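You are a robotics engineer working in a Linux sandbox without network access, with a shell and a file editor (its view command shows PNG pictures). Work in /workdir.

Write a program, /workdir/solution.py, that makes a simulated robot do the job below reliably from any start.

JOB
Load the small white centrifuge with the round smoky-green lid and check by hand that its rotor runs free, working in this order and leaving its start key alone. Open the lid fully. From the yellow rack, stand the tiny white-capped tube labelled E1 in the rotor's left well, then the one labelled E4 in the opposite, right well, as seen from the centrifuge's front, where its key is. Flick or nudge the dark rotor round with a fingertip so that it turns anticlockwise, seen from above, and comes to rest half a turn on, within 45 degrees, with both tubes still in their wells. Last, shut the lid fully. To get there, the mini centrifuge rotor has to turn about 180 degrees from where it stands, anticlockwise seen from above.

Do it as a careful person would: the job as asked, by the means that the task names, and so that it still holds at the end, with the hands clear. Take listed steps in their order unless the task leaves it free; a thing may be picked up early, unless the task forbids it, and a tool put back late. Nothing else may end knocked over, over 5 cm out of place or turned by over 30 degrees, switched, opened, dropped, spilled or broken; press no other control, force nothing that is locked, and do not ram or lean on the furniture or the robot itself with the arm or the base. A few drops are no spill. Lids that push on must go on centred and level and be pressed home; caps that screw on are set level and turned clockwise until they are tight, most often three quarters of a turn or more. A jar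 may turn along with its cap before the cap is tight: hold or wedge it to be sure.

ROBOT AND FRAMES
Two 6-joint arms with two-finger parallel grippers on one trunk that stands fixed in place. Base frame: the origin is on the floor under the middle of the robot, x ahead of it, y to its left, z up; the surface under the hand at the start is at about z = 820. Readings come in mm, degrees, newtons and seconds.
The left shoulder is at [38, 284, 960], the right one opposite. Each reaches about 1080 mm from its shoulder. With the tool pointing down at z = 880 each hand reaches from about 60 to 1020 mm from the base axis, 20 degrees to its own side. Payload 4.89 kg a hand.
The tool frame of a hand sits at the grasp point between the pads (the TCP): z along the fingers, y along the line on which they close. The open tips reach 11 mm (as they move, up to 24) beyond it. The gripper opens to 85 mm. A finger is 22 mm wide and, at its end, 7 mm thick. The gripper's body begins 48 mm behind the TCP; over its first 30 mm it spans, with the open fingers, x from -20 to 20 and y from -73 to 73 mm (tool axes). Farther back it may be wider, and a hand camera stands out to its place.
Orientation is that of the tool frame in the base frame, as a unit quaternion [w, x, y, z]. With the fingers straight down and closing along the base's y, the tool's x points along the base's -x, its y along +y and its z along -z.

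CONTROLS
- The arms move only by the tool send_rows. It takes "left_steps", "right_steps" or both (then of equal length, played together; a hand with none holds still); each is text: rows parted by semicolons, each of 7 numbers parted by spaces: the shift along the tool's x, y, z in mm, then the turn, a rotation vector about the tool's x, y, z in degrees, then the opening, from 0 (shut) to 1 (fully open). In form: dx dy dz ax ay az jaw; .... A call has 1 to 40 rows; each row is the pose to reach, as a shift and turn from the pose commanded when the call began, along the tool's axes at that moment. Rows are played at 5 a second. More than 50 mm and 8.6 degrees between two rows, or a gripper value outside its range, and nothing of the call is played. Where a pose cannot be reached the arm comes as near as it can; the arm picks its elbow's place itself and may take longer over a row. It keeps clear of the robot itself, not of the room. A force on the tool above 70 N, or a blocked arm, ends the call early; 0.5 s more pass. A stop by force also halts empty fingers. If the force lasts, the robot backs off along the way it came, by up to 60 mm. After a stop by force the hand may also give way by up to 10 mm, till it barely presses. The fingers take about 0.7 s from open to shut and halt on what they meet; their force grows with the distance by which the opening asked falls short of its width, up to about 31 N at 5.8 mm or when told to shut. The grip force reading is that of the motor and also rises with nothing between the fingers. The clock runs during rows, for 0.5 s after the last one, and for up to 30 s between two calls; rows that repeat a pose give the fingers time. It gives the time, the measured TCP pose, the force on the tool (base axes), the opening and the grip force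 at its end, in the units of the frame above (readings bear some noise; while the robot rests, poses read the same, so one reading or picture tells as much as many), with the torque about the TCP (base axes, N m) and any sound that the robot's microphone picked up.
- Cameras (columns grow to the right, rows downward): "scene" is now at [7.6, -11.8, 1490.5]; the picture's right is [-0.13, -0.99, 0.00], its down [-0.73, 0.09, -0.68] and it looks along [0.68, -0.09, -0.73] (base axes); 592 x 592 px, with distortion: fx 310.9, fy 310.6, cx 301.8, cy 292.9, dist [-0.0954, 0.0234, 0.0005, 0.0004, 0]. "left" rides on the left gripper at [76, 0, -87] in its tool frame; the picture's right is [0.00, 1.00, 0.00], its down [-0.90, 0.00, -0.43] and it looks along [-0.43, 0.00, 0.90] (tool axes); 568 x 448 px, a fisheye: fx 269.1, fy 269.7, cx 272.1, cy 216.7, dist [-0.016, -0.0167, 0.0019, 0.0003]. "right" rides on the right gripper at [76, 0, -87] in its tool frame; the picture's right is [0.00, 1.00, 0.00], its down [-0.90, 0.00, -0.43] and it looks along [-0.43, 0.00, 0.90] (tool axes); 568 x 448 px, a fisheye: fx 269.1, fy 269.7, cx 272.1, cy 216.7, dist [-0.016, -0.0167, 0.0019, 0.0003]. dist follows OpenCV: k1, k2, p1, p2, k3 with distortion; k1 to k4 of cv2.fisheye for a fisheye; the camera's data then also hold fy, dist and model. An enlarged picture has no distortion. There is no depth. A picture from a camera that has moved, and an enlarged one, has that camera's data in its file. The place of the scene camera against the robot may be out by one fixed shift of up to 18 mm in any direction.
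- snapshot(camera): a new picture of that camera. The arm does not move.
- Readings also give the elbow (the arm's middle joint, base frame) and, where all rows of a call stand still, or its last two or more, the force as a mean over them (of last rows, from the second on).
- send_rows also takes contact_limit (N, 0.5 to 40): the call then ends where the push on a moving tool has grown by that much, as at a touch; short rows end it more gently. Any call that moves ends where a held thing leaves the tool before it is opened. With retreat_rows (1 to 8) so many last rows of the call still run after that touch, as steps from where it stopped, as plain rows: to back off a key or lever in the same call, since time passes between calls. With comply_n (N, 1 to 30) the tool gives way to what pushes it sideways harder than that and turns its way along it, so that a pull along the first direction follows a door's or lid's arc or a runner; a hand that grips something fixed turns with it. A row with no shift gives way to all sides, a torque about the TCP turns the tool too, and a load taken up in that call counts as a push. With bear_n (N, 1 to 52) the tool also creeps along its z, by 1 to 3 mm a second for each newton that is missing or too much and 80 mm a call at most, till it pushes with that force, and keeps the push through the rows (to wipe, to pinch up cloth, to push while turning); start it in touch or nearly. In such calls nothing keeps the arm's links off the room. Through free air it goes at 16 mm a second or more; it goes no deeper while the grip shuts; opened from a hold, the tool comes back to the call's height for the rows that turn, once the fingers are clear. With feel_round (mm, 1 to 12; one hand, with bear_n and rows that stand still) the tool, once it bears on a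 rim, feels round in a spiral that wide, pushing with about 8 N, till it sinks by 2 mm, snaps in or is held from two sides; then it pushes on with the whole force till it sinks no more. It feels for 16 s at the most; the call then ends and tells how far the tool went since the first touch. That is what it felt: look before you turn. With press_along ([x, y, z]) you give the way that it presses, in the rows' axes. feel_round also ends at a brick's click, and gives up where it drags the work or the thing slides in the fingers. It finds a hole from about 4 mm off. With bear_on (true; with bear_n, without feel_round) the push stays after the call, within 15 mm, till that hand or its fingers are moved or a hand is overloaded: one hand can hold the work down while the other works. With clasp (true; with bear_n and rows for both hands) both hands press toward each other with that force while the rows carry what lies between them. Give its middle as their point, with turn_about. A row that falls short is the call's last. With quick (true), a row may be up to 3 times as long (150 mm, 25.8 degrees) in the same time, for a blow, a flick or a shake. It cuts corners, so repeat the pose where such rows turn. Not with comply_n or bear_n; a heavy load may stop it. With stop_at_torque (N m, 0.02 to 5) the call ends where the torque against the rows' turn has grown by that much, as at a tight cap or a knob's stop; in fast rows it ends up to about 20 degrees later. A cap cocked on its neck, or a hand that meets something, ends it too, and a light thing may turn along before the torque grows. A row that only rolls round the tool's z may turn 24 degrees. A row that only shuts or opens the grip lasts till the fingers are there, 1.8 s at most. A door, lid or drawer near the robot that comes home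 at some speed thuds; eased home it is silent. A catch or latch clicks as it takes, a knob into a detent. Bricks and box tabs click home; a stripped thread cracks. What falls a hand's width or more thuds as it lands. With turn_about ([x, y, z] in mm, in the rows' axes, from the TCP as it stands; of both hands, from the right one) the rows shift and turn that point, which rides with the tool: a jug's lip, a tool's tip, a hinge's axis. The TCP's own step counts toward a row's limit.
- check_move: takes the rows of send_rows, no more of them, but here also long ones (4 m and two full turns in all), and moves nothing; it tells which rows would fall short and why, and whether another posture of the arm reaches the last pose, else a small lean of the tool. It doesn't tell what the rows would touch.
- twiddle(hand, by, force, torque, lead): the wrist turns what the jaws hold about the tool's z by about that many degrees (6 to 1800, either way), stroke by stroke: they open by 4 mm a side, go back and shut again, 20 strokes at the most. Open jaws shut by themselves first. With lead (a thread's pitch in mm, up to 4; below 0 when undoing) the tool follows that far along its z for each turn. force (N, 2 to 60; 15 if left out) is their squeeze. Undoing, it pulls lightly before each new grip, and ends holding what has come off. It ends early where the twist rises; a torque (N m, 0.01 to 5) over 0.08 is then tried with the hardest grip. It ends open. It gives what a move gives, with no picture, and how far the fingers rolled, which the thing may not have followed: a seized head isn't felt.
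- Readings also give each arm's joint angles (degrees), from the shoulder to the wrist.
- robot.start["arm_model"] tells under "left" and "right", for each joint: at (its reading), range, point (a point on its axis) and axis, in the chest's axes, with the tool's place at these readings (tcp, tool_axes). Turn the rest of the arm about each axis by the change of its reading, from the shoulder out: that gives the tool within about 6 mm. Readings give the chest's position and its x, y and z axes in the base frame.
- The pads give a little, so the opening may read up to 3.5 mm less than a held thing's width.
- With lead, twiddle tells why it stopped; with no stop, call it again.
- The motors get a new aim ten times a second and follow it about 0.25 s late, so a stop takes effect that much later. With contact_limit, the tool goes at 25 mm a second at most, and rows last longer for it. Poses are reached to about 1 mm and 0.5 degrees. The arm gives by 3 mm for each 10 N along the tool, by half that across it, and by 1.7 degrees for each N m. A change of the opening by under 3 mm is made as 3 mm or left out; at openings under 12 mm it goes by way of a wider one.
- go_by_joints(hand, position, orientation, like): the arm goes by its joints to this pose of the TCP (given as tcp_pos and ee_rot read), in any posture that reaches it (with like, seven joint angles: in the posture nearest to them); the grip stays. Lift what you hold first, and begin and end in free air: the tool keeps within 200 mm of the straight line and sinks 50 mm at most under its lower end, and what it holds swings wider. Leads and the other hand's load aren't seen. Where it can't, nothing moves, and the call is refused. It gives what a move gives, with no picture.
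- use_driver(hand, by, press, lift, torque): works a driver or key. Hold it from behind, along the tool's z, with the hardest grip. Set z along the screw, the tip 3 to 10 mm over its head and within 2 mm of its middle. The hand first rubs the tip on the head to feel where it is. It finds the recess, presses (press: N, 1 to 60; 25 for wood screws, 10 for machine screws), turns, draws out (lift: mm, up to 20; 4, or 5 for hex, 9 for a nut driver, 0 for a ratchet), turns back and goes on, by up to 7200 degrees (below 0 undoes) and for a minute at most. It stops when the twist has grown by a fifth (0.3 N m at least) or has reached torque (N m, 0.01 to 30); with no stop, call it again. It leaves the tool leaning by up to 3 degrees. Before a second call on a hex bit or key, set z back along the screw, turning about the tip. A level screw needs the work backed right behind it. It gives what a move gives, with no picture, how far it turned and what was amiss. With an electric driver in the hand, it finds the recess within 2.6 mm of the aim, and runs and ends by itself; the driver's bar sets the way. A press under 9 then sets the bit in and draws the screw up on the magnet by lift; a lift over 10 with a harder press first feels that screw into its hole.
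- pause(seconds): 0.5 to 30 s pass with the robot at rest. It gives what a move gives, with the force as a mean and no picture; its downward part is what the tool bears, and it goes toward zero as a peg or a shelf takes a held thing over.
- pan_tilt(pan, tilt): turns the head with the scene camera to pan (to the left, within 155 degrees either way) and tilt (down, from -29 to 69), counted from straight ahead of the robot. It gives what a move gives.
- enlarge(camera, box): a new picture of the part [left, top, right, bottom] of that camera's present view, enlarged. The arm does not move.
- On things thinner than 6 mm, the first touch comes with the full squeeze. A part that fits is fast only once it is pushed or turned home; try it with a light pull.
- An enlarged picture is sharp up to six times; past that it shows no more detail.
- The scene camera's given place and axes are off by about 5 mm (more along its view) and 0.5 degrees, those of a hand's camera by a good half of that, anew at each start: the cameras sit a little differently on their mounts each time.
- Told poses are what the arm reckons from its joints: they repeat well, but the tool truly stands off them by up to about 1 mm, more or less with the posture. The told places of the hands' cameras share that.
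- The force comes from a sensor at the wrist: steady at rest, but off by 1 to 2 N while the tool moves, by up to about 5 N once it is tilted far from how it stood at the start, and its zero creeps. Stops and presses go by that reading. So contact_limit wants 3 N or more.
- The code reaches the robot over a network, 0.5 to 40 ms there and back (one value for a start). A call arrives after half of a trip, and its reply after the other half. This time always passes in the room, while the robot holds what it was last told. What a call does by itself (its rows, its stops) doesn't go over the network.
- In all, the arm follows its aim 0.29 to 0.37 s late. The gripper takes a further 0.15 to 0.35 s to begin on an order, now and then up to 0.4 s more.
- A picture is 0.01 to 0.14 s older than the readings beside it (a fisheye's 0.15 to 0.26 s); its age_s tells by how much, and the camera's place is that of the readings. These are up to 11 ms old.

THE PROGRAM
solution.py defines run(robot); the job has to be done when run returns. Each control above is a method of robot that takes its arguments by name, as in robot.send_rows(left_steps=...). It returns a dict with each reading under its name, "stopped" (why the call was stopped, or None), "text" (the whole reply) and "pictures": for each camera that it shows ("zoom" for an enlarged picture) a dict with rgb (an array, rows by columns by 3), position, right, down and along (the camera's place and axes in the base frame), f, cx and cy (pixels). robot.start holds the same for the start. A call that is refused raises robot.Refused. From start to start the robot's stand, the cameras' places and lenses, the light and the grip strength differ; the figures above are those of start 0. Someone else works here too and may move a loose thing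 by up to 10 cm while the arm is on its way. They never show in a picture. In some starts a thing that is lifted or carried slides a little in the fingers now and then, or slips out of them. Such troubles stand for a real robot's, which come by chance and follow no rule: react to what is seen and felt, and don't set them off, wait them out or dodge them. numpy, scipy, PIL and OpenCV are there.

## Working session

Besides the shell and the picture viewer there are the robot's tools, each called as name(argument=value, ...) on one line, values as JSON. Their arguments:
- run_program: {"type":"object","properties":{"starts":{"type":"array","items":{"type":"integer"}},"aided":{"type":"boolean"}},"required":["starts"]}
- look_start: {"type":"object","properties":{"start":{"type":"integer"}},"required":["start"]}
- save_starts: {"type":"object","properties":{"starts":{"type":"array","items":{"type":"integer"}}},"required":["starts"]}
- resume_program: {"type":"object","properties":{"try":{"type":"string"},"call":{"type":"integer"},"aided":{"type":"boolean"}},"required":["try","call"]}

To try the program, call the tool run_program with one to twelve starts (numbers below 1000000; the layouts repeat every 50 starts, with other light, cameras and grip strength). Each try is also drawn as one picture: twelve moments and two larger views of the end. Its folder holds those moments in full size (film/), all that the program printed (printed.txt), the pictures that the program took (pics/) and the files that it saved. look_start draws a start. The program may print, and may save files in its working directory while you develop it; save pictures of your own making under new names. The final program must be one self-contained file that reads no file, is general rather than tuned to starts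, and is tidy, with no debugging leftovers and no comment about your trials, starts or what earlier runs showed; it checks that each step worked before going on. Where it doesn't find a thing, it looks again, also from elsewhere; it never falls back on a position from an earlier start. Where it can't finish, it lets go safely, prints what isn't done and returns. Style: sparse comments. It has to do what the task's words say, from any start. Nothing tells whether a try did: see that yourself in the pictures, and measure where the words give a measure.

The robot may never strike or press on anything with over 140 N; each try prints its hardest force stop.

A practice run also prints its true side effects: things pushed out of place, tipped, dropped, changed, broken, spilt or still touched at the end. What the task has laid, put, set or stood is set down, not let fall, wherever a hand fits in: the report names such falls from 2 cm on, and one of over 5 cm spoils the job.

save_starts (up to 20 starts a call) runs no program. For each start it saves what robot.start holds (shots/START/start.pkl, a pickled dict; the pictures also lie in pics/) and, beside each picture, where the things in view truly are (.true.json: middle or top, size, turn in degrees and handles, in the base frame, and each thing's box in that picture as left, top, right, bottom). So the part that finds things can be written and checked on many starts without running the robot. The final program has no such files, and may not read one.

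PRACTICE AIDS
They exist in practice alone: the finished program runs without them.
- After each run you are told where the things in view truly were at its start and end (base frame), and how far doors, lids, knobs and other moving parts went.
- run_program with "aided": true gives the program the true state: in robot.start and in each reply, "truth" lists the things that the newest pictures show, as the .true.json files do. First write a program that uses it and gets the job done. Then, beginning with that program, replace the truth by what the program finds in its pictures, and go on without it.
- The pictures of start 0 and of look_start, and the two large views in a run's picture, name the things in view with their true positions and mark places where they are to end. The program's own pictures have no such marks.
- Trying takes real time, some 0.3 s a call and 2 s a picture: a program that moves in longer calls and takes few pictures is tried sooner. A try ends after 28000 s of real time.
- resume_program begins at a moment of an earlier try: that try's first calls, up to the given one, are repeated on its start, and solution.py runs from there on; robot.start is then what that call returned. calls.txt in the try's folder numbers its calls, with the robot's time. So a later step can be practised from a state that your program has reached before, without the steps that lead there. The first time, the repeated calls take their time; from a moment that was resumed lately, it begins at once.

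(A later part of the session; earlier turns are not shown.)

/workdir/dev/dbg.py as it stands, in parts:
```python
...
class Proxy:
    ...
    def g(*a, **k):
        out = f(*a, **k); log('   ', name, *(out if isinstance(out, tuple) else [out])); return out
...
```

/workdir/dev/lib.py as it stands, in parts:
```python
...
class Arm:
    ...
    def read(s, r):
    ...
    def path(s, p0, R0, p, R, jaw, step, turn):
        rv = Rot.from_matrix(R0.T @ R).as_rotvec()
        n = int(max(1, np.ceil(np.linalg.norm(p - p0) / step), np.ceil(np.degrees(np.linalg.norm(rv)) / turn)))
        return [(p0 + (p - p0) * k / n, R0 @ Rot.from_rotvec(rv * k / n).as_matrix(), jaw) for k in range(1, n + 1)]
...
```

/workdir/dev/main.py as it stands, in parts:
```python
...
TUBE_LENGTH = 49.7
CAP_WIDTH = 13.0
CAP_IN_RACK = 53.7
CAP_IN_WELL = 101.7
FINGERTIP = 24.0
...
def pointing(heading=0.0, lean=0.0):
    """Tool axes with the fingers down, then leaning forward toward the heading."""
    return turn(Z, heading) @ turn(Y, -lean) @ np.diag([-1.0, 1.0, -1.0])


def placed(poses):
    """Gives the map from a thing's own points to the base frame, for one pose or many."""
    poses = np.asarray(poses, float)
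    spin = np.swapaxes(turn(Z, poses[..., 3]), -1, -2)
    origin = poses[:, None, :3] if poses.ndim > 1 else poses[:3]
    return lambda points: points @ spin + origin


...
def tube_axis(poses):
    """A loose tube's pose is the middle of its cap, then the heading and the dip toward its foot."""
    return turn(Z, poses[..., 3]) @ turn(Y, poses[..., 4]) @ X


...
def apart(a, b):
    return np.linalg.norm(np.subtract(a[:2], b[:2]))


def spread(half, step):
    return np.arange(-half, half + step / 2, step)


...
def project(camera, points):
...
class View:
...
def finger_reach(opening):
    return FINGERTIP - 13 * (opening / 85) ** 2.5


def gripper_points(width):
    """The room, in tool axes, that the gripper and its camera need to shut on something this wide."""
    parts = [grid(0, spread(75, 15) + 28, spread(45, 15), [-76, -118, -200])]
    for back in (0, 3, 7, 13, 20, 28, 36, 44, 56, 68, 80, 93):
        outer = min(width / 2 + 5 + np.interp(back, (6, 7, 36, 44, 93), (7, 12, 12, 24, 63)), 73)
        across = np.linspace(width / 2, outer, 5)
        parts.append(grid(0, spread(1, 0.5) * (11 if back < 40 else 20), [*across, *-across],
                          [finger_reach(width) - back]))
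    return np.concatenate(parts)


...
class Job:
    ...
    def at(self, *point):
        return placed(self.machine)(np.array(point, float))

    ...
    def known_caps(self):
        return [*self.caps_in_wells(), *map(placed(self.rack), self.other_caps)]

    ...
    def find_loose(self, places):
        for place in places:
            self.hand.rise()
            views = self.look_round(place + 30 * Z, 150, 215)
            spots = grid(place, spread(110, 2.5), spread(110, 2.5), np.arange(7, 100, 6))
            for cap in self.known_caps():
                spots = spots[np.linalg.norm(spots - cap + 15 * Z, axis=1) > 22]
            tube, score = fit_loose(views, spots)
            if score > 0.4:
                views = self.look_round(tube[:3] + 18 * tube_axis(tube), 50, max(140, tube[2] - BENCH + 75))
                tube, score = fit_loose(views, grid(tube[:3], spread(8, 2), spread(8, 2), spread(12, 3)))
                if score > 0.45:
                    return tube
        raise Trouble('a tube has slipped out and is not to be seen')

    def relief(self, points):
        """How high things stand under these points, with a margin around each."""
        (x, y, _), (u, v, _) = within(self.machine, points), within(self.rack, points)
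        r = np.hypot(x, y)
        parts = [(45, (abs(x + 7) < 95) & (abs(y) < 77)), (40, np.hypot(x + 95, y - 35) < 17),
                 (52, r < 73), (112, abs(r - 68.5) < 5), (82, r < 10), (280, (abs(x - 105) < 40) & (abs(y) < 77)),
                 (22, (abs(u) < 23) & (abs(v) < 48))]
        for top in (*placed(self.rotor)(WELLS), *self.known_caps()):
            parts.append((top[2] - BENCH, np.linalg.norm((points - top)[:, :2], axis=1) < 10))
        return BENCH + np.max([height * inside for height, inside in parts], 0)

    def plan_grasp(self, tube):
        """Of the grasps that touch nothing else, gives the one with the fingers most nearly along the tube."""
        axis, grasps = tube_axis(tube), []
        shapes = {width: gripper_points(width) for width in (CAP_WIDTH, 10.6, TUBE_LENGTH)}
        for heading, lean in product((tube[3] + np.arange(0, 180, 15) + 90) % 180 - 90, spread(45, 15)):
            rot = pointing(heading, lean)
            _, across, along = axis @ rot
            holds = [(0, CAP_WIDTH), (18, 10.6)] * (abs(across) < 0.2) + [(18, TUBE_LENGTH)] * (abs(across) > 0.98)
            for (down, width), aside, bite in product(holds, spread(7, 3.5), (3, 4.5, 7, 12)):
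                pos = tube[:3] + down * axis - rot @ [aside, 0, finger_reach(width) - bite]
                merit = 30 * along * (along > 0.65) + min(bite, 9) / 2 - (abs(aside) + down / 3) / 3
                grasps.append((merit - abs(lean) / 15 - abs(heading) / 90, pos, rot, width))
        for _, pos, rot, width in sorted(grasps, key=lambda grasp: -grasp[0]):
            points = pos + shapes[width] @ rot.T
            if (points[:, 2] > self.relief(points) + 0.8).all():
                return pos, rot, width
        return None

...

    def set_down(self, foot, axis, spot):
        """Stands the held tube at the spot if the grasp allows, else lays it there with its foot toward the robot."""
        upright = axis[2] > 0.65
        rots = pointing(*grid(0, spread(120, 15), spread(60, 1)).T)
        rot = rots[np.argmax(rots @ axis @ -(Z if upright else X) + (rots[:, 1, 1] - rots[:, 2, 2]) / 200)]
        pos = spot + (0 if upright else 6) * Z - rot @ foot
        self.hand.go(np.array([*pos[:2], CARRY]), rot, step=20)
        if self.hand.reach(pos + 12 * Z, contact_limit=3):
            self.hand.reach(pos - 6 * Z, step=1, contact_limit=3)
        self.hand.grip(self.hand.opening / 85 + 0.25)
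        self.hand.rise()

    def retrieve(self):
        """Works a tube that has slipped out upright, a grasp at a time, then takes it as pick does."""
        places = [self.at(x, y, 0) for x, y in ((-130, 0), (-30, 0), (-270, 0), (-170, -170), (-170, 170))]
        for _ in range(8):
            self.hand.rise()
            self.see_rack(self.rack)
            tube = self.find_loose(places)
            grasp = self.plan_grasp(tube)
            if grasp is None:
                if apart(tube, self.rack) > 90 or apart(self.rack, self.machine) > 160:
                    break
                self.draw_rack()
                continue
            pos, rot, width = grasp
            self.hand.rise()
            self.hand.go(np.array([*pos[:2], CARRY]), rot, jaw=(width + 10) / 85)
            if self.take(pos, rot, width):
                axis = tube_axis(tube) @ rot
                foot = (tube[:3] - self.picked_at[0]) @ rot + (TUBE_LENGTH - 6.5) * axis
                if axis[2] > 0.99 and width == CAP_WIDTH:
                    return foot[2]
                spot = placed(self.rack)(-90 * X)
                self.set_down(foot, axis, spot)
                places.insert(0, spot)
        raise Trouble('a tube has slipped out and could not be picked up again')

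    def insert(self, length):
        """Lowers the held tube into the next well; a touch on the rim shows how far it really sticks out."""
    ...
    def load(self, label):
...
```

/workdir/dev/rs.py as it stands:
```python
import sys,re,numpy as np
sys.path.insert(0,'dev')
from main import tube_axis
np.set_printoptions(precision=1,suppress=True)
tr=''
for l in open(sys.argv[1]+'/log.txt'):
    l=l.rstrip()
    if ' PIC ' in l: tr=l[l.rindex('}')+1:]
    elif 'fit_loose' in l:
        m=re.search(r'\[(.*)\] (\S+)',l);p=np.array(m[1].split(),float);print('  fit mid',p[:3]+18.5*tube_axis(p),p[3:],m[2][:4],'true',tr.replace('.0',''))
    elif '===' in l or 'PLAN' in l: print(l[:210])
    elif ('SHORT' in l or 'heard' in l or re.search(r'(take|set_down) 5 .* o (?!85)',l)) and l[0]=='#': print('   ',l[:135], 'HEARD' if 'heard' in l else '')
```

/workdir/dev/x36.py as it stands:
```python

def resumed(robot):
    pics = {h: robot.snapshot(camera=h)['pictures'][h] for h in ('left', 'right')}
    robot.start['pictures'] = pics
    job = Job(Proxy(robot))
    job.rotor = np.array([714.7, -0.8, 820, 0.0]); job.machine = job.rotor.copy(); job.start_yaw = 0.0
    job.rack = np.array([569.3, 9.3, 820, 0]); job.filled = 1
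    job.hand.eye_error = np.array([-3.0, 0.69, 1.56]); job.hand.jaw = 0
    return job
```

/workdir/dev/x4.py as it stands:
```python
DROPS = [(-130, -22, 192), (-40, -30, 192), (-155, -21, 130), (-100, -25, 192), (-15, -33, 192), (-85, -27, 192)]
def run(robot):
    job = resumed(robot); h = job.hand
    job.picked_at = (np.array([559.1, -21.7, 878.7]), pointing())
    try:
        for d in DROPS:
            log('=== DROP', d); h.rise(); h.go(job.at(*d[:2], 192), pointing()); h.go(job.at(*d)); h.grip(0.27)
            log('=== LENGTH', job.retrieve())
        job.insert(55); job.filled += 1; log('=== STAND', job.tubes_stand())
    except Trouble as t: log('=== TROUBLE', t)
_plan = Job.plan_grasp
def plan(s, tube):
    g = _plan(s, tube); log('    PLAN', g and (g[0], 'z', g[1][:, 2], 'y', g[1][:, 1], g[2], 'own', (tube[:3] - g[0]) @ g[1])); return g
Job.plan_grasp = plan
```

```bash
cd /workdir && python dev/rs.py runs/024_start36; python - <<'E'
s=open('dev/main.py').read()
def rep(a,b,n=1):
    global s
    assert s.count(a)==n,(s.count(a),a)
    s=s.replace(a,b)
rep('''            holds = [(0, CAP_WIDTH), (18, 10.6)] * (abs(across) < 0.2) + [(18, TUBE_LENGTH)] * (abs(across) > 0.98)
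''','''            if 0.2 < abs(across) < 0.98:
                continue
            holds = [(0, CAP_WIDTH), (18, BODY_WIDTH)] if abs(across) < 0.5 else [(18, TUBE_LENGTH)]
''')
rep("(CAP_WIDTH, 10.6, TUBE_LENGTH)","(CAP_WIDTH, BODY_WIDTH, TUBE_LENGTH)")
rep("CAP_WIDTH = 13.0\n","CAP_WIDTH = 13.0\nBODY_WIDTH = 10.6\n")
open('dev/main.py','w').write(s)
E
cat > dev/tplan.py <<'E'
import sys,numpy as np,time
sys.path.insert(0,'dev')
from main import *
np.set_printoptions(precision=2,suppress=True)
j=Job.__new__(Job); j.machine=np.array([715,0,820,0.]);j.rotor=j.machine.copy();j.rack=np.array([570,10,820,0.]);j.filled=1;j.other_caps=[np.array([-10.25,-30.75,53.7])]
def t(*p):
    t0=time.time();p=np.array(p,float);g=j.plan_grasp(p)
    print(p,g and (g[0],'z',g[1][:,2],'y',g[1][:,1],g[2],'own',(p[:3]-g[0])@g[1]),round(time.time()-t0,1))
t(607,28,826.5,90,2);t(598,-13,826.5,86,2);t(680,-32,915.5,0,90);t(630,30,908.5,0,90)
for y in range(0,360,45): t(480,10,826.5,y,2)
t(570,20,848.5,90,2);t(600,0,860,180,50);t(700,-20,900,0,30)
j.rack[0]-=29;t(607,28,826.5,90,2);t(598,-13,826.5,86,2);t(607,-10,826.5,90,2);t(607,45,826.5,270,2)
E
python dev/tplan.py
```

```text
=== DROP (-130, -22, 192)
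    #4 l  5 to [ 584.8  -22.9 1012.2] err [ 0.1 -0.1  0.1] f [-0.4 -0.2  0.3] o 23.2 t 152.7   heard: thud HEARD
  fit mid [522.3 -46.1 827.8] [-0.8  7.4] 0.64 true  [([715, 34, 897], 0), ([523, -46, 826], 88)]
  fit mid [521.8 -46.5 826.5] [-0.3  2. ] 0.91 true  [([715, 34, 897], 0), ([523, -46, 826], 88)]
[607.   28.  826.5  90.    2. ] None 0.1
[598.  -13.  826.5  86.    2. ] None 0.1
[680.  -32.  915.5   0.   90. ] (array([683.03, -30.25, 927.38]), 'z', array([ 0.,  0., -1.]), 'y', array([-0.5 ,  0.87,  0.  ]), 13.0, 'own', array([ 3.5 , -0.  , 11.88])) 0.0
[630.   30.  908.5   0.   90. ] (array([630.  ,  30.  , 920.38]), 'z', array([ 0.,  0., -1.]), 'y', array([0., 1., 0.]), 13.0, 'own', array([ 0.  ,  0.  , 11.88])) 0.0
[480.   10.  826.5   0.    2. ] (array([470.18,  10.  , 846.21]), 'z', array([ 0.71,  0.  , -0.71]), 'y', array([0., 1., 0.]), 13.0, 'own', array([ 7.  ,  0.  , 20.88])) 0.0
[480.   10.  826.5  45.    2. ] (array([473.06,   3.06, 846.21]), 'z', array([ 0.5 ,  0.5 , -0.71]), 'y', array([-0.71,  0.71,  0.  ]), 13.0, 'own', array([ 7.  ,  0.  , 20.88])) 0.0
[480.   10.  826.5  90.    2. ] (array([480.  ,   0.18, 846.21]), 'z', array([-0.  ,  0.71, -0.71]), 'y', array([1., 0., 0.]), 13.0, 'own', array([-7.  ,  0.  , 20.88])) 0.0
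[480.   10.  826.5 135.    2. ] (array([486.94,   3.06, 846.21]), 'z', array([-0.5 ,  0.5 , -0.71]), 'y', array([0.71, 0.71, 0.  ]), 13.0, 'own', array([-7.  ,  0.  , 20.88])) 0.0
[480.   10.  826.5 180.    2. ] (array([489.82,  10.  , 846.21]), 'z', array([-0.71,  0.  , -0.71]), 'y', array([0., 1., 0.]), 13.0, 'own', array([-7.  ,  0.  , 20.88])) 0.0
[480.   10.  826.5 225.    2. ] (array([486.94,  16.94, 846.21]), 'z', array([-0.5 , -0.5 , -0.71]), 'y', array([-0.71,  0.71,  0.  ]), 13.0, 'own', array([-7.  , -0.  , 20.88])) 0.0
[480.   10.  826.5 270.    2. ] (array([480.  ,  19.82, 846.21]), 'z', array([ 0.  , -0.71, -0.71]), 'y', array([1., 0., 0.]), 13.0, 'own', array([ 7.  , -0.  , 20.88])) 0.0
[480.   10.  826.5 315.    2. ] (array([473.06,  16.94, 846.21]), 'z', array([ 0.5 , -0.5 , -0.71]), 'y', array([0.71, 0.71, 0.  ]), 13.0, 'own', array([ 7.  , -0.  , 20.88])) 0.0
[570.   20.  848.5  90.    2. ] (array([570.  ,  20.  , 867.88]), 'z', array([ 0.,  0., -1.]), 'y', array([1., 0., 0.]), 13.0, 'own', array([ 0.  ,  0.  , 19.38])) 0.0
[600.   0. 860. 180.  50.] (array([600.99,   0.  , 877.21]), 'z', array([-0.26,  0.  , -0.97]), 'y', array([0., 1., 0.]), 13.0, 'own', array([-3.5 ,  0.  , 16.88])) 0.0
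[700. -20. 900.   0.  30.] (array([693.  , -20.  , 919.38]), 'z', array([ 0.,  0., -1.]), 'y', array([0., 1., 0.]), 13.0, 'own', array([-7.  ,  0.  , 19.38])) 0.1
[607.   28.  826.5  90.    2. ] None 0.1
[598.  -13.  826.5  86.    2. ] None 0.1
[607.  -10.  826.5  90.    2. ] None 0.1
[607.   45.  826.5 270.    2. ] None 0.1
```

```bash
cd /workdir && python - <<'E'
s=open('dev/main.py').read()
def rep(a,b,n=1):
    global s
    assert s.count(a)==n,(s.count(a),a)
    s=s.replace(a,b)
rep('''        for heading, lean in product((tube[3] + np.arange(0, 180, 15) + 90) % 180 - 90, spread(45, 15)):
''','''        leans = spread(45 if apart(tube, self.open_spot()) < 70 else 15, 7.5)
        for heading, lean in product((tube[3] + np.arange(0, 180, 15) + 90) % 180 - 90, leans):
''')
rep('''    def plan_grasp(''','''    def open_spot(self):
        return placed(self.rack)(-90 * X)

    def plan_grasp(''')
rep("set_down(self, foot, axis, spot)","set_down(self, foot, axis)")
rep("Stands the held tube at the spot if","Stands the held tube before the rack if")
rep("pos = spot + (0","pos = self.open_spot() + (0")
rep('''                spot = placed(self.rack)(-90 * X)
                self.set_down(foot, axis, spot)
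                places.insert(0, spot)
''','''                self.set_down(foot, axis)
                places.insert(0, self.open_spot())
''')
rep("spread(75, 15) + 28","spread(75, 15) + 25")
rep("(3, 4.5, 7, 12)","(2.5, 3.5, 5, 7, 12)")
open('dev/main.py','w').write(s)
E
python dev/tplan.py | tail -7;cat dev/main.py dev/dbg.py dev/x36.py dev/x4.py > solution.py
```

```text
[570.   20.  848.5  90.    2. ] (array([570.  ,  20.  , 867.38]), 'z', array([ 0.,  0., -1.]), 'y', array([1., 0., 0.]), 13.0, 'own', array([ 0.  ,  0.  , 18.88])) 0.0
[600.   0. 860. 180.  50.] (array([600.99,   0.  , 877.21]), 'z', array([-0.26,  0.  , -0.97]), 'y', array([0., 1., 0.]), 13.0, 'own', array([-3.5 ,  0.  , 16.88])) 0.0
[700. -20. 900.   0.  30.] (array([693.  , -20.  , 918.88]), 'z', array([ 0.,  0., -1.]), 'y', array([0., 1., 0.]), 13.0, 'own', array([-7.  ,  0.  , 18.88])) 0.0
[607.   28.  826.5  90.    2. ] None 0.1
[598.  -13.  826.5  86.    2. ] None 0.1
[607.  -10.  826.5  90.    2. ] None 0.1
[607.   45.  826.5 270.    2. ] (array([597.7 ,  27.01, 842.9 ]), 'z', array([ 0.13,  0.  , -0.99]), 'y', array([0., 1., 0.]), 49.7, 'own', array([-7.08, 17.99, 17.48])) 0.1
```

```bash
cd /workdir && cat >> dev/tplan.py <<'E'
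for p in ([598,-13,826.5,86,2],[607,-10,826.5,90,2],[607,28,826.5,90,2]):
  p=np.array(p,float)
  for lean in (0,7.5):
    rot=pointing(p[3]-90,lean);pos=p[:3]+18*tube_axis(p)-rot@[-7,0,finger_reach(49.7)-2.5];G=gripper_points(49.7);P=pos+G@rot.T;bad=P[:,2]<=j.relief(P)+.8
    print(lean,bad.sum(),np.c_[G[bad],P[bad]-j.machine[:3]][:4])
E
python dev/tplan.py | tail -22
```

```text
 [ -11.     24.85   20.6  -110.02   29.46    3.37]
 [ -11.     27.85   20.6  -109.81   32.45    3.37]
 [ -11.     30.85   20.6  -109.6    35.44    3.37]]
7.5 16 [[ -11.     24.85   20.6  -109.73   29.44    3.92]
 [ -11.     27.85   20.6  -109.52   32.43    3.92]
 [ -11.     30.85   20.6  -109.31   35.42    3.92]
 [ -11.     33.85   20.6  -109.1    38.41    3.92]]
0 57 [[-50.   -30.   -76.   -65.   -22.01  99.97]
 [-50.   -15.   -76.   -65.    -7.01  99.97]
 [-50.     0.   -76.   -65.     7.99  99.97]
 [-50.    15.   -76.   -65.    22.99  99.97]]
7.5 44 [[ -11.     24.85   20.6  -103.71   32.84    3.92]
 [ -11.     27.85   20.6  -103.71   35.84    3.92]
 [ -11.     30.85   20.6  -103.71   38.84    3.92]
 [ -11.     33.85   20.6  -103.71   41.84    3.92]]
0 10 [[ -50.    -45.    -76.    -65.      0.99   99.97]
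 [ -50.    -30.    -76.    -65.     15.99   99.97]
 [ -50.    -15.    -76.    -65.     30.99   99.97]
 [ -11.    -24.85   20.6  -104.     21.14    3.37]]
7.5 3 [[ -11.    -24.85   20.6  -103.71   21.14    3.92]
 [ -11.    -24.85   17.6  -104.1    21.14    6.89]
 [ -11.    -24.85   13.6  -104.62   21.14   10.86]]
```

```bash
cd /workdir && python - <<'E'
s=open('dev/main.py').read()
def rep(a,b,n=1):
    global s
    assert s.count(a)==n,(s.count(a),a)
    s=s.replace(a,b)
rep("(40, np.hypot(x + 95, y - 35) < 17)","(40, (abs(x + 100) < 7) & (abs(y - 35) < 13))")
rep("spread(7, 3.5), (2.5","spread(10.5, 3.5), (2.5")
open('dev/main.py','w').write(s)
E
sed -i '/^for p in/,$d' dev/tplan.py; python dev/tplan.py | cut -c1-200 | sed -n '1,6p;16,19p';cat dev/main.py dev/dbg.py dev/x36.py dev/x4.py > solution.py
```

```text
[607.   28.  826.5  90.    2. ] None 0.2
[598.  -13.  826.5  86.    2. ] None 0.2
[680.  -32.  915.5   0.   90. ] (array([683.03, -30.25, 927.38]), 'z', array([ 0.,  0., -1.]), 'y', array([-0.5 ,  0.87,  0.  ]), 13.0, 'own', array([ 3.5 , -0.  , 11.88])) 0.0
[630.   30.  908.5   0.   90. ] (array([630.  ,  30.  , 920.38]), 'z', array([ 0.,  0., -1.]), 'y', array([0., 1., 0.]), 13.0, 'own', array([ 0.  ,  0.  , 11.88])) 0.0
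[480.   10.  826.5   0.    2. ] (array([475.49,  10.  , 845.86]), 'z', array([ 0.71,  0.  , -0.71]), 'y', array([0., 1., 0.]), 13.0, 'own', array([10.5 ,  0.  , 16.88])) 0.0
[480.   10.  826.5  45.    2. ] (array([476.81,   6.81, 845.86]), 'z', array([ 0.5 ,  0.5 , -0.71]), 'y', array([-0.71,  0.71,  0.  ]), 13.0, 'own', array([10.5 ,  0.  , 16.88])) 0.0
[607.   28.  826.5  90.    2. ] (array([597.7 ,  45.99, 842.9 ]), 'z', array([ 0.13,  0.  , -0.99]), 'y', array([0., 1., 0.]), 49.7, 'own', array([ -7.08, -17.99,  17.48])) 0.1
[598.  -13.  826.5  86.    2. ] (array([588.78,   5.68, 841.47]), 'z', array([ 0.,  0., -1.]), 'y', array([0.07, 1.  , 0.  ]), 49.7, 'own', array([-10.5 , -17.99,  14.97])) 0.1
[607.  -10.  826.5  90.    2. ] None 0.2
[607.   45.  826.5 270.    2. ] (array([597.7 ,  27.01, 842.9 ]), 'z', array([ 0.13,  0.  , -0.99]), 'y', array([0., 1., 0.]), 49.7, 'own', array([-7.08, 17.99, 17.48])) 0.1
```

resume_program(try="019_start36", call=79, aided=true)

```text
start 36: the program ran to its end; ended at 302 s after 87 calls; force stops 0; side effects: none; picture: runs/025_start36/film.png
truly, at the start (base frame, mm): mini centrifuge lid middle [711.0, 0.0, 935.0], turned to -0.0 degrees (shut 0.0, open 100.0); micro tube middle [560.0, 41.0, 849.0], turned -84.0 degrees; micro tube middle [560.0, -21.0, 849.0], turned -104.0 degrees; sample tube middle [566.0, 221.0, 879.0], turned -92.0 degrees; sample tube middle [566.0, 192.0, 879.0], turned -100.0 degrees; sample tube middle [566.0, 250.0, 879.0], turned -75.0 degrees; sample tube middle [566.0, 279.0, 879.0], turned -74.0 degrees; sample tube middle [595.0, 279.0, 879.0], turned -102.0 degrees; sample tube middle [566.0, 308.0, 879.0], turned -115.0 degrees; sample tube middle [595.0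, 308.0, 879.0], turned -101.0 degrees; block heater power switch middle [644.0, 186.0, 866.0], turned to -7.0 degrees (shut -7.0, open 7.0); block heater setpoint dial middle [641.0, 242.0, 862.0], turned to 0.0 degrees (shut 0.0, open 270.0); tube rack middle [580.0, 250.0, 847.0], turned -90.0 degrees; lab bottle middle [899.0, 240.0, 1206.0], turned -89.0 degrees; lab bottle middle [900.0, 141.0, 1206.0], turned -71.0 degrees; lab bottle middle [908.0, 346.0, 1223.0], turned -104.0 degrees
truly, at the end (base frame, mm): mini centrifuge lid middle [810.0, 0.0, 1012.0], turned to 100.0 degrees (shut 0.0, open 100.0); micro tube middle [716.0, 34.0, 897.0], turned -84.0 degrees; mini centrifuge left well top [715.0, 34.0, 872.0], turned -90.0 degrees; micro tube middle [691.0, -50.0, 871.0], turned -109.0 degrees; mini centrifuge right well top [715.0, -34.0, 872.0], turned -90.0 degrees; mini centrifuge rotor middle [715.0, 0.0, 876.0], turned to -0.6 degrees (shut 0.0, open 360.0); mini centrifuge middle [708.0, 0.0, 874.0], turned -90.0 degrees; mini centrifuge start key middle [613.0, 35.0, 847.0], slid to -0.0 (shut 0.0, open 2.0); micro tube rack middle [570.0, 10.0, 831.0], turned -90.0 degrees; test weight middle [680.0, -150.0, 843.0], turned 180.0 degrees; wash bottle cap middle [870.0, -130.0, 998.0], turned -90.0 degrees; block heater power switch middle [644.0, 186.0, 866.0], turned to -7.0 degrees (shut -7.0, open 7.0); conical flask middle [790.0, -190.0, 890.0], turned -90.0 degrees; wash bottle middle [890.0, -130.0, 901.0], turned -90.0 degrees; mini centrifuge cord middle [911.0, 24.0, 839.0]; sample tube middle [566.0, 192.0, 879.0], turned -100.0 degrees
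truly, parts that move: mini centrifuge lid turns from 0 (shut) to 100 (open) degrees: -0 at the start, -0 to 100 on the way, 100 at the end; block heater power switch turns from -7 (shut) to 7 (open) degrees: -7 at the start, -7 to -7 on the way, -7 at the end; block heater setpoint dial turns from 0 (shut) to 270 (open) degrees: 0 at the start, 0 to 0 on the way, 0 at the end; mini centrifuge rotor turns from 0 (shut) to 360 (open) degrees: -0 at the start, -0.6 to -0 on the way, -0.6 at the end; mini centrifuge start key slides from 0 (shut) to 2 (open) mm: -0 at the start, -0 to -0 on the way, -0 at the end; middle island cupboard left drawer slides from 0 (shut) to 390 (open) mm: 0 at the start, 0 to 0 on the way, 0 at the end
```

```bash
cd /workdir && python dev/rs.py runs/025_start36; python - <<'E'
import pickle,glob,cv2,numpy as np
fs=sorted(glob.glob('runs/025_start36/p*.pkl'))
print(len(fs),[pickle.load(open(f,'rb'))['where'][-20:] for f in fs[-8:]])
ims=[cv2.resize(pickle.load(open(f,'rb'))['pic']['rgb'],(400,400),interpolation=cv2.INTER_AREA) for f in fs[-6:]]
cv2.imwrite('m.png',np.vstack([np.hstack(ims[:3]),np.hstack(ims[3:])])[:,:,::-1])
E
```

```text
=== DROP (-130, -22, 192)
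    #4 l  5 to [ 585.   -22.9 1012.1] err [ 0.2 -0.1  0.1] f [-0.2 -0.3  0.5] o 23.2 t 152.7   heard: thud HEARD
  fit mid [516.4 -10.6 827.5] [352.8  -1.7] 0.64 true  [([715, 34, 897], 0), ([516, -10, 826], 88)]
  fit mid [515.5 -10.5 825.7] [352.4   4. ] 0.88 true  [([715, 34, 897], 0), ([516, -10, 826], 88)]
    PLAN (array([492.77,  -7.49, 846.38]), 'z', array([ 0.7 , -0.09, -0.71]), 'y', array([0.13, 0.99, 0.  ]), 13.0, 'own', array([10.5 , -0.  , 16.88]))
    #26 l take 5 to [493.1  -7.5 846.4] err [ 0.3 -0.1 -0. ] f [ 0.1 -1.3  0.7] o 12.8 t 193.6 
    #31 l set_down 19 to [498.3   9.7 862.4] err [-0.1  0.3  7.5] f [-0.9  0.  -0.5] o 12.8 t 210.6 SHORT stopped in row 14 (left hand): th 
    #32 l set_down 5 to [498.2  10.  869.9] err [0. 0. 0.] f [-0.9 -0.2 -0.6] o 34.4 t 212.7 
  fit mid [480.2   9.3 848.2] [ 3.3 89.5] 0.80 true  [([715, 34, 897], 0), ([481, 10, 846], 0)]
  fit mid [480.    9.6 846.7] [12.7 89.5] 0.80 true  [([715, 34, 897], 0), ([481, 10, 846], 0)]
    PLAN (array([479.82,   9.55, 877.08]), 'z', array([ 0.,  0., -1.]), 'y', array([0.04, 1.  , 0.  ]), 13.0, 'own', array([ 0.  ,  0.  , 11.88]))
    #53 l take 5 to [479.8   9.5 904.1] err [-0.  -0.3  0.1] f [-0.3  0.1  0.4] o 22.7 t 250.0 
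    #55 l take 5 to [479.9   9.4 877.1] err [-0.3  0.7  0. ] f [-0.4 -0.2  0. ] o 12.8 t 254.3 
=== LENGTH 55.09866761025558
=== DROP (-40, -30, 192)
    #61 l  5 to [ 674.8  -30.4 1011.8] err [ 0.   0.4 -0.1] f [-0.5  0.3  0.1] o 23.2 t 264.9   heard: thud HEARD
  fit mid [621.8  67.8 842.2] [51.7 86.1] 0.38 true  [([716, 34, 897], 0), ([691, -50, 871], 88)]
  fit mid [722.5  -4.8 887.2] [335.1  62.5] 0.46 true  [([716, 34, 897], 0), ([691, -50, 871], 88)]
  fit mid [724.8  -4.  887.7] [343.1  55.7] 0.49 true  [([716, 34, 897], 0), ([691, -50, 871], 88)]
    PLAN None
=== TROUBLE a tube has slipped out and could not be picked up again
24 ['ind_loose>look_round', 'ind_loose>look_round', 'ind_loose>look_round', 'ind_loose>look_round', 'ind_loose>look_round', 'ind_loose>look_round', 'ind_loose>look_round', 'ind_loose>look_round']
```

View /workdir/m.png

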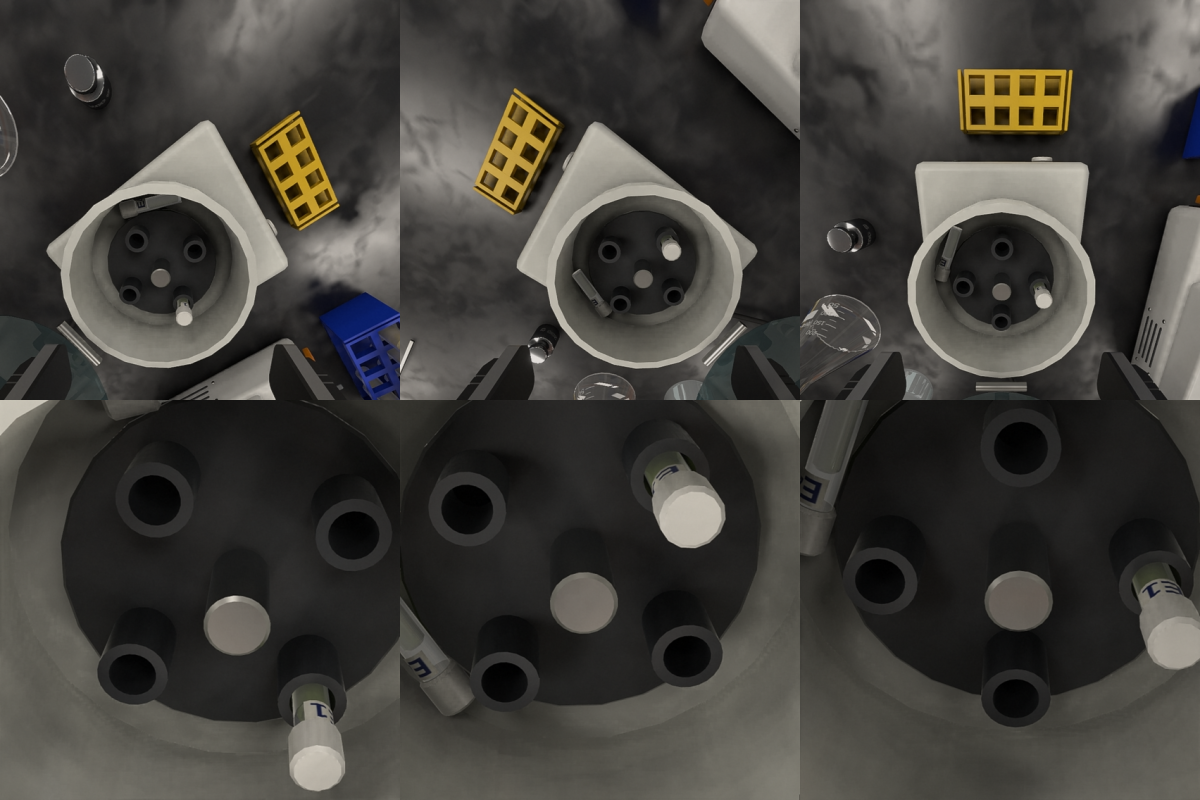

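```bash
cd /workdir && python - <<'E'
s=open('dev/main.py').read()
def rep(a,b,n=1):
    global s
    assert s.count(a)==n,(s.count(a),a)
    s=s.replace(a,b)
rep('''spread(12, 3)))
                if score > 0.45:''','''spread(12, 3)))
                if score > 0.6:''')
rep('''            for cap in self.known_caps():
                spots = spots[np.linalg.norm(spots - cap + 15 * Z, axis=1) > 22]
''','''            for top in (self.at(0, 0, 90), *self.known_caps()):
                spots = spots[np.linalg.norm(spots - top + 15 * Z, axis=1) > 22]
''')
open('dev/main.py','w').write(s)
E
sed -i 's/^DROPS = .*/DROPS = [(-104, -25, 192), (-155, -21, 130), (-138, 5, 150), (-85, -27, 192), (-150, -21, 192), (-75, 36, 192), (-112, 36, 192)]/' dev/x4.py
cat dev/main.py dev/dbg.py dev/x36.py dev/x4.py > solution.py
```

```text
(no output)
```

resume_program(try="019_start36", call=79, aided=true)

```text
start 36: the program ran to its end; ended at 804 s after 336 calls; force stops 0; side effects: none; picture: runs/026_start36/film.png
truly, at the start (base frame, mm): mini centrifuge lid middle [711.0, 0.0, 935.0], turned to -0.0 degrees (shut 0.0, open 100.0); micro tube middle [560.0, 41.0, 849.0], turned -84.0 degrees; micro tube middle [560.0, -21.0, 849.0], turned -104.0 degrees; sample tube middle [566.0, 221.0, 879.0], turned -92.0 degrees; sample tube middle [566.0, 192.0, 879.0], turned -100.0 degrees; sample tube middle [566.0, 250.0, 879.0], turned -75.0 degrees; sample tube middle [566.0, 279.0, 879.0], turned -74.0 degrees; sample tube middle [595.0, 279.0, 879.0], turned -102.0 degrees; sample tube middle [566.0, 308.0, 879.0], turned -115.0 degrees; sample tube middle [595.0, 308.0, 879.0], turned -101.0 degrees; block heater power switch middle [644.0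, 186.0, 866.0], turned to -7.0 degrees (shut -7.0, open 7.0); block heater setpoint dial middle [641.0, 242.0, 862.0], turned to 0.0 degrees (shut 0.0, open 270.0); tube rack middle [580.0, 250.0, 847.0], turned -90.0 degrees; lab bottle middle [899.0, 240.0, 1206.0], turned -89.0 degrees; lab bottle middle [900.0, 141.0, 1206.0], turned -71.0 degrees; lab bottle middle [908.0, 346.0, 1223.0], turned -104.0 degrees
truly, at the end (base frame, mm): mini centrifuge lid middle [810.0, 0.0, 1012.0], turned to 100.0 degrees (shut 0.0, open 100.0); micro tube middle [715.0, 34.0, 897.0], turned -83.0 degrees; mini centrifuge left well top [715.0, 34.0, 872.0], turned -90.0 degrees; micro tube middle [630.0, -28.0, 891.0], turned 53.0 degrees; mini centrifuge right well top [715.0, -34.0, 872.0], turned -90.0 degrees; mini centrifuge rotor middle [715.0, 0.0, 876.0], turned to -0.0 degrees (shut 0.0, open 360.0); block heater power switch middle [644.0, 186.0, 866.0], turned to -7.0 degrees (shut -7.0, open 7.0); block heater setpoint dial middle [641.0, 242.0, 862.0], turned to 0.0 degrees (shut 0.0, open 270.0); sample tube middle [566.0, 221.0, 879.0], turned -92.0 degrees; sample tube middle [595.0, 279.0, 879.0], turned -102.0 degrees; sample tube middle [566.0, 192.0, 879.0], turned -100.0 degrees; sample tube middle [566.0, 250.0, 879.0], turned -75.0 degrees; sample tube middle [566.0, 279.0, 879.0], turned -74.0 degrees; sample tube middle [595.0, 308.0, 879.0], turned -101.0 degrees; tube rack middle [580.0, 250.0, 847.0], turned -90.0 degrees; sample tube middle [566.0, 308.0, 879.0], turned -115.0 degrees
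truly, parts that move: mini centrifuge lid turns from 0 (shut) to 100 (open) degrees: -0 at the start, -0 to 100 on the way, 100 at the end; block heater power switch turns from -7 (shut) to 7 (open) degrees: -7 at the start, -7 to -7 on the way, -7 at the end; block heater setpoint dial turns from 0 (shut) to 270 (open) degrees: 0 at the start, 0 to 0 on the way, 0 at the end; mini centrifuge rotor turns from 0 (shut) to 360 (open) degrees: -0 at the start, -0 to -0 on the way, -0 at the end; mini centrifuge start key slides from 0 (shut) to 2 (open) mm: -0 at the start, -0 to -0 on the way, -0 at the end; middle island cupboard left drawer slides from 0 (shut) to 390 (open) mm: 0 at the start, 0 to 0 on the way, 0 at the end; lab timer add key slides from 0 (shut) to 2 (open) mm: -0 at the start, -0 to -0 on the way, -0 at the end
```

```bash
cd /workdir && python dev/rs.py runs/026_start36 | sed 's/(\[715, 34, 897\], 0), //; s/array//g; s/  */ /g' | cut -c1-150
```

```text
=== DROP (-104, -25, 192)
 #4 l 5 to [ 610.8 -25.7 1012.1] err [0. 0.1 0.1] f [-0.1 -0.3 0.5] o 23.2 t 152.9 heard: thud HEARD
 fit mid [595.7 -18.6 842.4] [333. 45.8] 0.86 true [([597, -18, 842], 45)]
 fit mid [596. -18.8 841.6] [332.4 45.8] 0.91 true [([597, -18, 842], 45)]
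 PLAN (([580.67, -10.82, 871.21]), 'z', ([ 0.23, -0.12, -0.97]), 'y', ([0.46, 0.89, 0. ]), 13.0, 'own', ([ 0. , -0. , 16.88]))
 #24 l take 5 to [580.7 -10.8 898.2] err [-0.1 0.4 -0.2] f [ 0.4 -1.2 0.6] o 22.7 t 188.1 
 #26 l take 5 to [580.8 -10.9 871.4] err [ 0.2 -0.1 0.3] f [ 0.3 -0.8 0.8] o 13.1 t 192.7 
 #31 l set_down 19 to [487.5 10.5 872.1] err [0.3 0.1 7.2] f [-0.8 0.1 0.3] o 13.1 t 207.9 SHORT stopped in row 13 (left hand): the f 
 #32 l set_down 5 to [487.8 10.6 879.3] err [0. 0. 0.] f [-0.7 0.1 -0.4] o 34.4 t 210.0 
 fit mid [478.1 10.7 848. ] [-6.5 89.4] 0.80 true [([478, 11, 846], 0)]
 fit mid [477.7 10.9 846.3] [-17.4 89.4] 0.80 true [([478, 11, 846], 0)]
 PLAN (([477.5 , 10.95, 876.64]), 'z', ([ 0., 0., -1.]), 'y', ([0.04, 1. , 0. ]), 13.0, 'own', ([ 0. , 0. , 11.88]))
 #53 l take 5 to [477.5 11. 903.6] err [0.1 0. 0.1] f [-0.2 -0.1 0.5] o 22.7 t 247.6 
 #55 l take 5 to [477.7 11. 876.5] err [ 0.2 0. -0.2] f [ 0. -0.2 0.6] o 12.8 t 251.9 
=== LENGTH 54.737862261318725
=== DROP (-155, -21, 130)
 fit mid [534.8 -21.2 839.5] [361.6 -31.3] 0.78 true [([534, -21, 839], 121)]
 fit mid [533.9 -21.7 837.8] [ 1.2 -28.7] 0.88 true [([534, -21, 839], 121)]
 PLAN (([517.72, -21.99, 845.8 ]), 'z', ([ 0., 0., -1.]), 'y', ([-0.02, 1. , 0. ]), 13.0, 'own', ([ 0. , 0. , 16.88]))
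 #83 l take 5 to [517.6 -22.1 845.8] err [-0.2 -0.2 -0.2] f [0. 0.1 0.2] o 13.1 t 302.4 
 #88 l set_down 19 to [496.8 41.2 834.4] err [ 0. -0. 12.2] f [0.9 1.5 0.4] o 12.8 t 320.3 SHORT stopped in row 8 (left hand): the fo 
 #89 l set_down 5 to [496.8 41.2 846.6] err [0. 0. 0.] f [ 0.2 1.9 -0.2] o 34.4 t 322.3 
 fit mid [484.4 33.5 828.1] [243.7 0.3] 0.79 true [([485, 34, 826], 88)]
 fit mid [484.3 33.5 825.7] [243.4 -1.4] 0.83 true [([485, 34, 826], 88)]
 PLAN (([495.27, 55.33, 846.04]), 'z', ([-0.32, -0.63, -0.71]), 'y', ([-0.89, 0.45, 0. ]), 13.0, 'own', ([-10.5 , 0. , 18.88]))
 #112 l take 5 to [495.2 55.2 846.1] err [-0.1 -0.1 0.1] f [-1.8 -4. 0.5] o 12.8 t 368.2 
 #116 l set_down 6 to [458.7 10.1 880.5] err [ 0.2 -0.5 -0.2] f [ 0.2 -0.9 -0.4] o 0.0 t 382.2 SHORT stopped in row 6 (left hand): the 
 #117 l set_down 5 to [458.9 9.6 880.3] err [ 0. 0. -0.1] f [ 0. -1. -0.1] o 20.8 t 384.2 
 fit mid [498.5 -5.7 827.1] [176.7 10.4] 0.78 true [([499, -5, 826], 88)]
 fit mid [498.1 -5.8 825.3] [176.5 -1.3] 0.82 true [([499, -5, 826], 88)]
 PLAN (([504.57, -6.21, 846.08]), 'z', ([-0.71, 0.04, -0.71]), 'y', ([0.06, 1. , 0. ]), 10.6, 'own', ([-23.52, -0. , 6.5 ]))
 #140 l take 5 to [504.8 -6.5 845.7] err [ 0.3 -0.4 -0.2] f [-1.3 -0.2 -0.4] o 9.6 t 427.4 
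 #145 l set_down 19 to [459.1 9.4 845.4] err [-0.4 -0.2 6.9] f [-0.1 -1. 0.3] o 9.6 t 445.4 SHORT stopped in row 15 (left hand): th 
 #146 l set_down 5 to [458.7 9.2 852.3] err [ 0. 0. -0.1] f [-0.4 -1.1 -0.2] o 31.2 t 447.7 
 fit mid [480.4 9.5 848.1] [ 5.2 89.3] 0.79 true [([481, 10, 845], 0)]
 fit mid [479.9 9.4 845.1] [25.4 89.1] 0.80 true [([481, 10, 845], 0)]
 PLAN (([479.67, 9.23, 875.5 ]), 'z', ([ 0., 0., -1.]), 'y', ([0.08, 1. , 0. ]), 13.0, 'own', ([ 0. , 0. , 11.88]))
 #167 l take 5 to [479.7 9.2 902.5] err [ 0.3 -0.3 -0.3] f [-0.4 -0.1 -0.1] o 23.7 t 485.8 
 #169 l take 5 to [479.7 9. 875.6] err [ 0. -0.2 0.2] f [-0.2 -0.2 0. ] o 12.8 t 489.9 
=== LENGTH 55.37501989330733
=== DROP (-138, 5, 150)
 fit mid [601.1 -23. 827.1] [93.4 -3.1] 0.86 true [([602, -22, 826], 88)]
 fit mid [601. -23. 827.3] [92.3 5.3] 0.85 true [([602, -22, 826], 88)]
 PLAN None
 fit mid [601.1 -22.9 828.2] [91.8 8.5] 0.81 true [([602, -22, 826], 88)]
 fit mid [601.3 -23.2 826. ] [92.4 -0.5] 0.84 true [([602, -22, 826], 88)]
 PLAN (([595.48, -23.95, 843.46]), 'z', ([ 0.13, 0.01, -0.99]), 'y', ([-0.04, 1. , 0. ]), 49.7, 'own', ([ -3.48, -18. , 18.25]))
 #219 l take 5 to [595.4 -23.9 843.4] err [-0.1 -0. 0.1] f [-0.2 -0.3 -0.5] o 51.2 t 583.8 
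 #224 l set_down 20 to [476.6 6.5 838. ] err [-0.2 0.1 6.3] f [-0.2 -0.4 0.2] o 51.2 t 602.2 SHORT stopped in row 15 (left hand): t 
 #225 l set_down 5 to [476.4 6.6 844.3] err [0. 0. 0.] f [-0.3 -0.5 0.1] o 72.8 t 604.3 
 fit mid [476.7 10.1 827.6] [179.9 4.2] 0.80 true [([477, 10, 826], 88)]
 fit mid [476. 10. 825.5] [180.3 -2.1] 0.81 true [([477, 10, 826], 88)]
 PLAN (([500.43, 10.1 , 845.62]), 'z', ([-0.71, -0. , -0.71]), 'y', ([-0., 1., 0.]), 13.0, 'own', ([-10.5 , -0. , 18.88]))
 #248 l take 5 to [500.3 9.9 845.4] err [-0.1 -0.1 -0.3] f [-0.5 -0.2 -0.8] o 12.8 t 648.9 
 #253 l set_down 19 to [436.5 10.4 862.2] err [0.4 0.1 6.8] f [-0.3 -1. 0.3] o 12.8 t 666.0 SHORT stopped in row 14 (left hand): the 
 #254 l set_down 5 to [436.9 10.5 869. ] err [0. 0. 0.] f [-0.2 -1.3 0.1] o 34.4 t 668.1 
 fit mid [459. 10.9 848.1] [-1.7 89.4] 0.80 true [([459, 11, 846], 0)]
 fit mid [458.6 10.8 845.9] [-25.9 89.4] 0.80 true [([459, 11, 846], 0)]
 PLAN (([458.46, 10.84, 876.24]), 'z', ([ 0., 0., -1.]), 'y', ([-0.07, 1. , 0. ]), 13.0, 'own', ([ 0. , 0. , 11.88]))
 #275 l take 5 to [458.5 10.8 903.2] err [-0.2 -0.2 0.1] f [-0.4 -0.6 0.4] o 22.7 t 705.9 
 #277 l take 5 to [458.5 10.8 876.2] err [ 0. -0.1 -0.1] f [-0.7 -0.3 0.1] o 12.8 t 710.0 
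=== LENGTH 54.93786226131843
=== DROP (-85, -27, 192)
 fit mid [632.7 -28.9 901.7] [ 6.7 73.2] 0.30 true [([630, -28, 891], 1)]
 fit mid [720.3 -5.8 888.9] [326. 65.3] 0.47 true [([630, -28, 891], 1)]
 fit mid [723.2 -4.2 886.1] [339.7 61.2] 0.49 true [([630, -28, 891], 1)]
 fit mid [544.9 -25.8 842. ] [503.6 -63. ] 0.25 true [([630, -28, 891], 1)]
 fit mid [598.1 -57.3 913.8] [250.8 -44.2] 0.35 true [([630, -28, 891], 1)]
 fit mid [611.2 215.2 855.6] [52.2 57.2] 0.42 true [([630, -28, 891], 1)]
 fit mid [605.1 204.6 846.4] [167.9 -87.8] 0.47 true [([630, -28, 891], 1)]
=== TROUBLE a tube has slipped out and is not to be seen
```

```bash
cd /workdir && grep -E "^#11[3-6] " runs/026_start36/log.txt | cut -c1-260; python - <<'E'
import pickle,glob,cv2,numpy as np,sys
sys.path.insert(0,'dev')
from main import *
fs=[f for f in sorted(glob.glob('runs/026_start36/p*.pkl')) if int(f[-7:-4])>283]
print([f[-7:-4] for f in fs])
ims=[]
for f in fs[1:7]:
    d=pickle.load(open(f,'rb'));v=View(d['pic'],d['R']@d['off']);u,w=map(int,project(v.camera,np.array([630,-28,895.])))
    im=cv2.copyMakeBorder(d['pic']['rgb'],100,100,100,100,0);ims.append(cv2.resize(im[w+10:w+190,u+10:u+190],(360,360)))
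print(d['pic']['rgb'].shape)
cv2.imwrite('m.png',np.vstack([np.hstack(ims[:3]),np.hstack(ims[3:])])[:,:,::-1])
E
```

```text
#113 l take 6 to [495.2  55.2 873.1] err [-0.4  0.   0.2] f [-2.1 -4.4 -0.2] o 12.8 t 370.1  
#114 l take 8 to [ 495.    55.2 1012. ] err [-0.2  0.3 -0.5] f [-1.8 -4.9 -0.3] o 12.8 t 372.4  
#115 l set_down 17 to [ 458.7   10.1 1012. ] err [0.1 0.  0.5] f [ 0.3 -0.7 -0.3] o 12.8 t 376.4  
#116 l set_down 6 to [458.7  10.1 880.5] err [ 0.2 -0.5 -0.2] f [ 0.2 -0.9 -0.4] o 0.0 t 382.2 SHORT stopped in row 6 (left hand): the held thing left the tool; the commanded pose is now the measured one
['287', '290', '292', '294', '297', '299', '301', '303', '305', '307', '310', '312', '314', '317', '319', '321', '324', '326', '328', '330', '332', '334']
(568, 568, 3)
```

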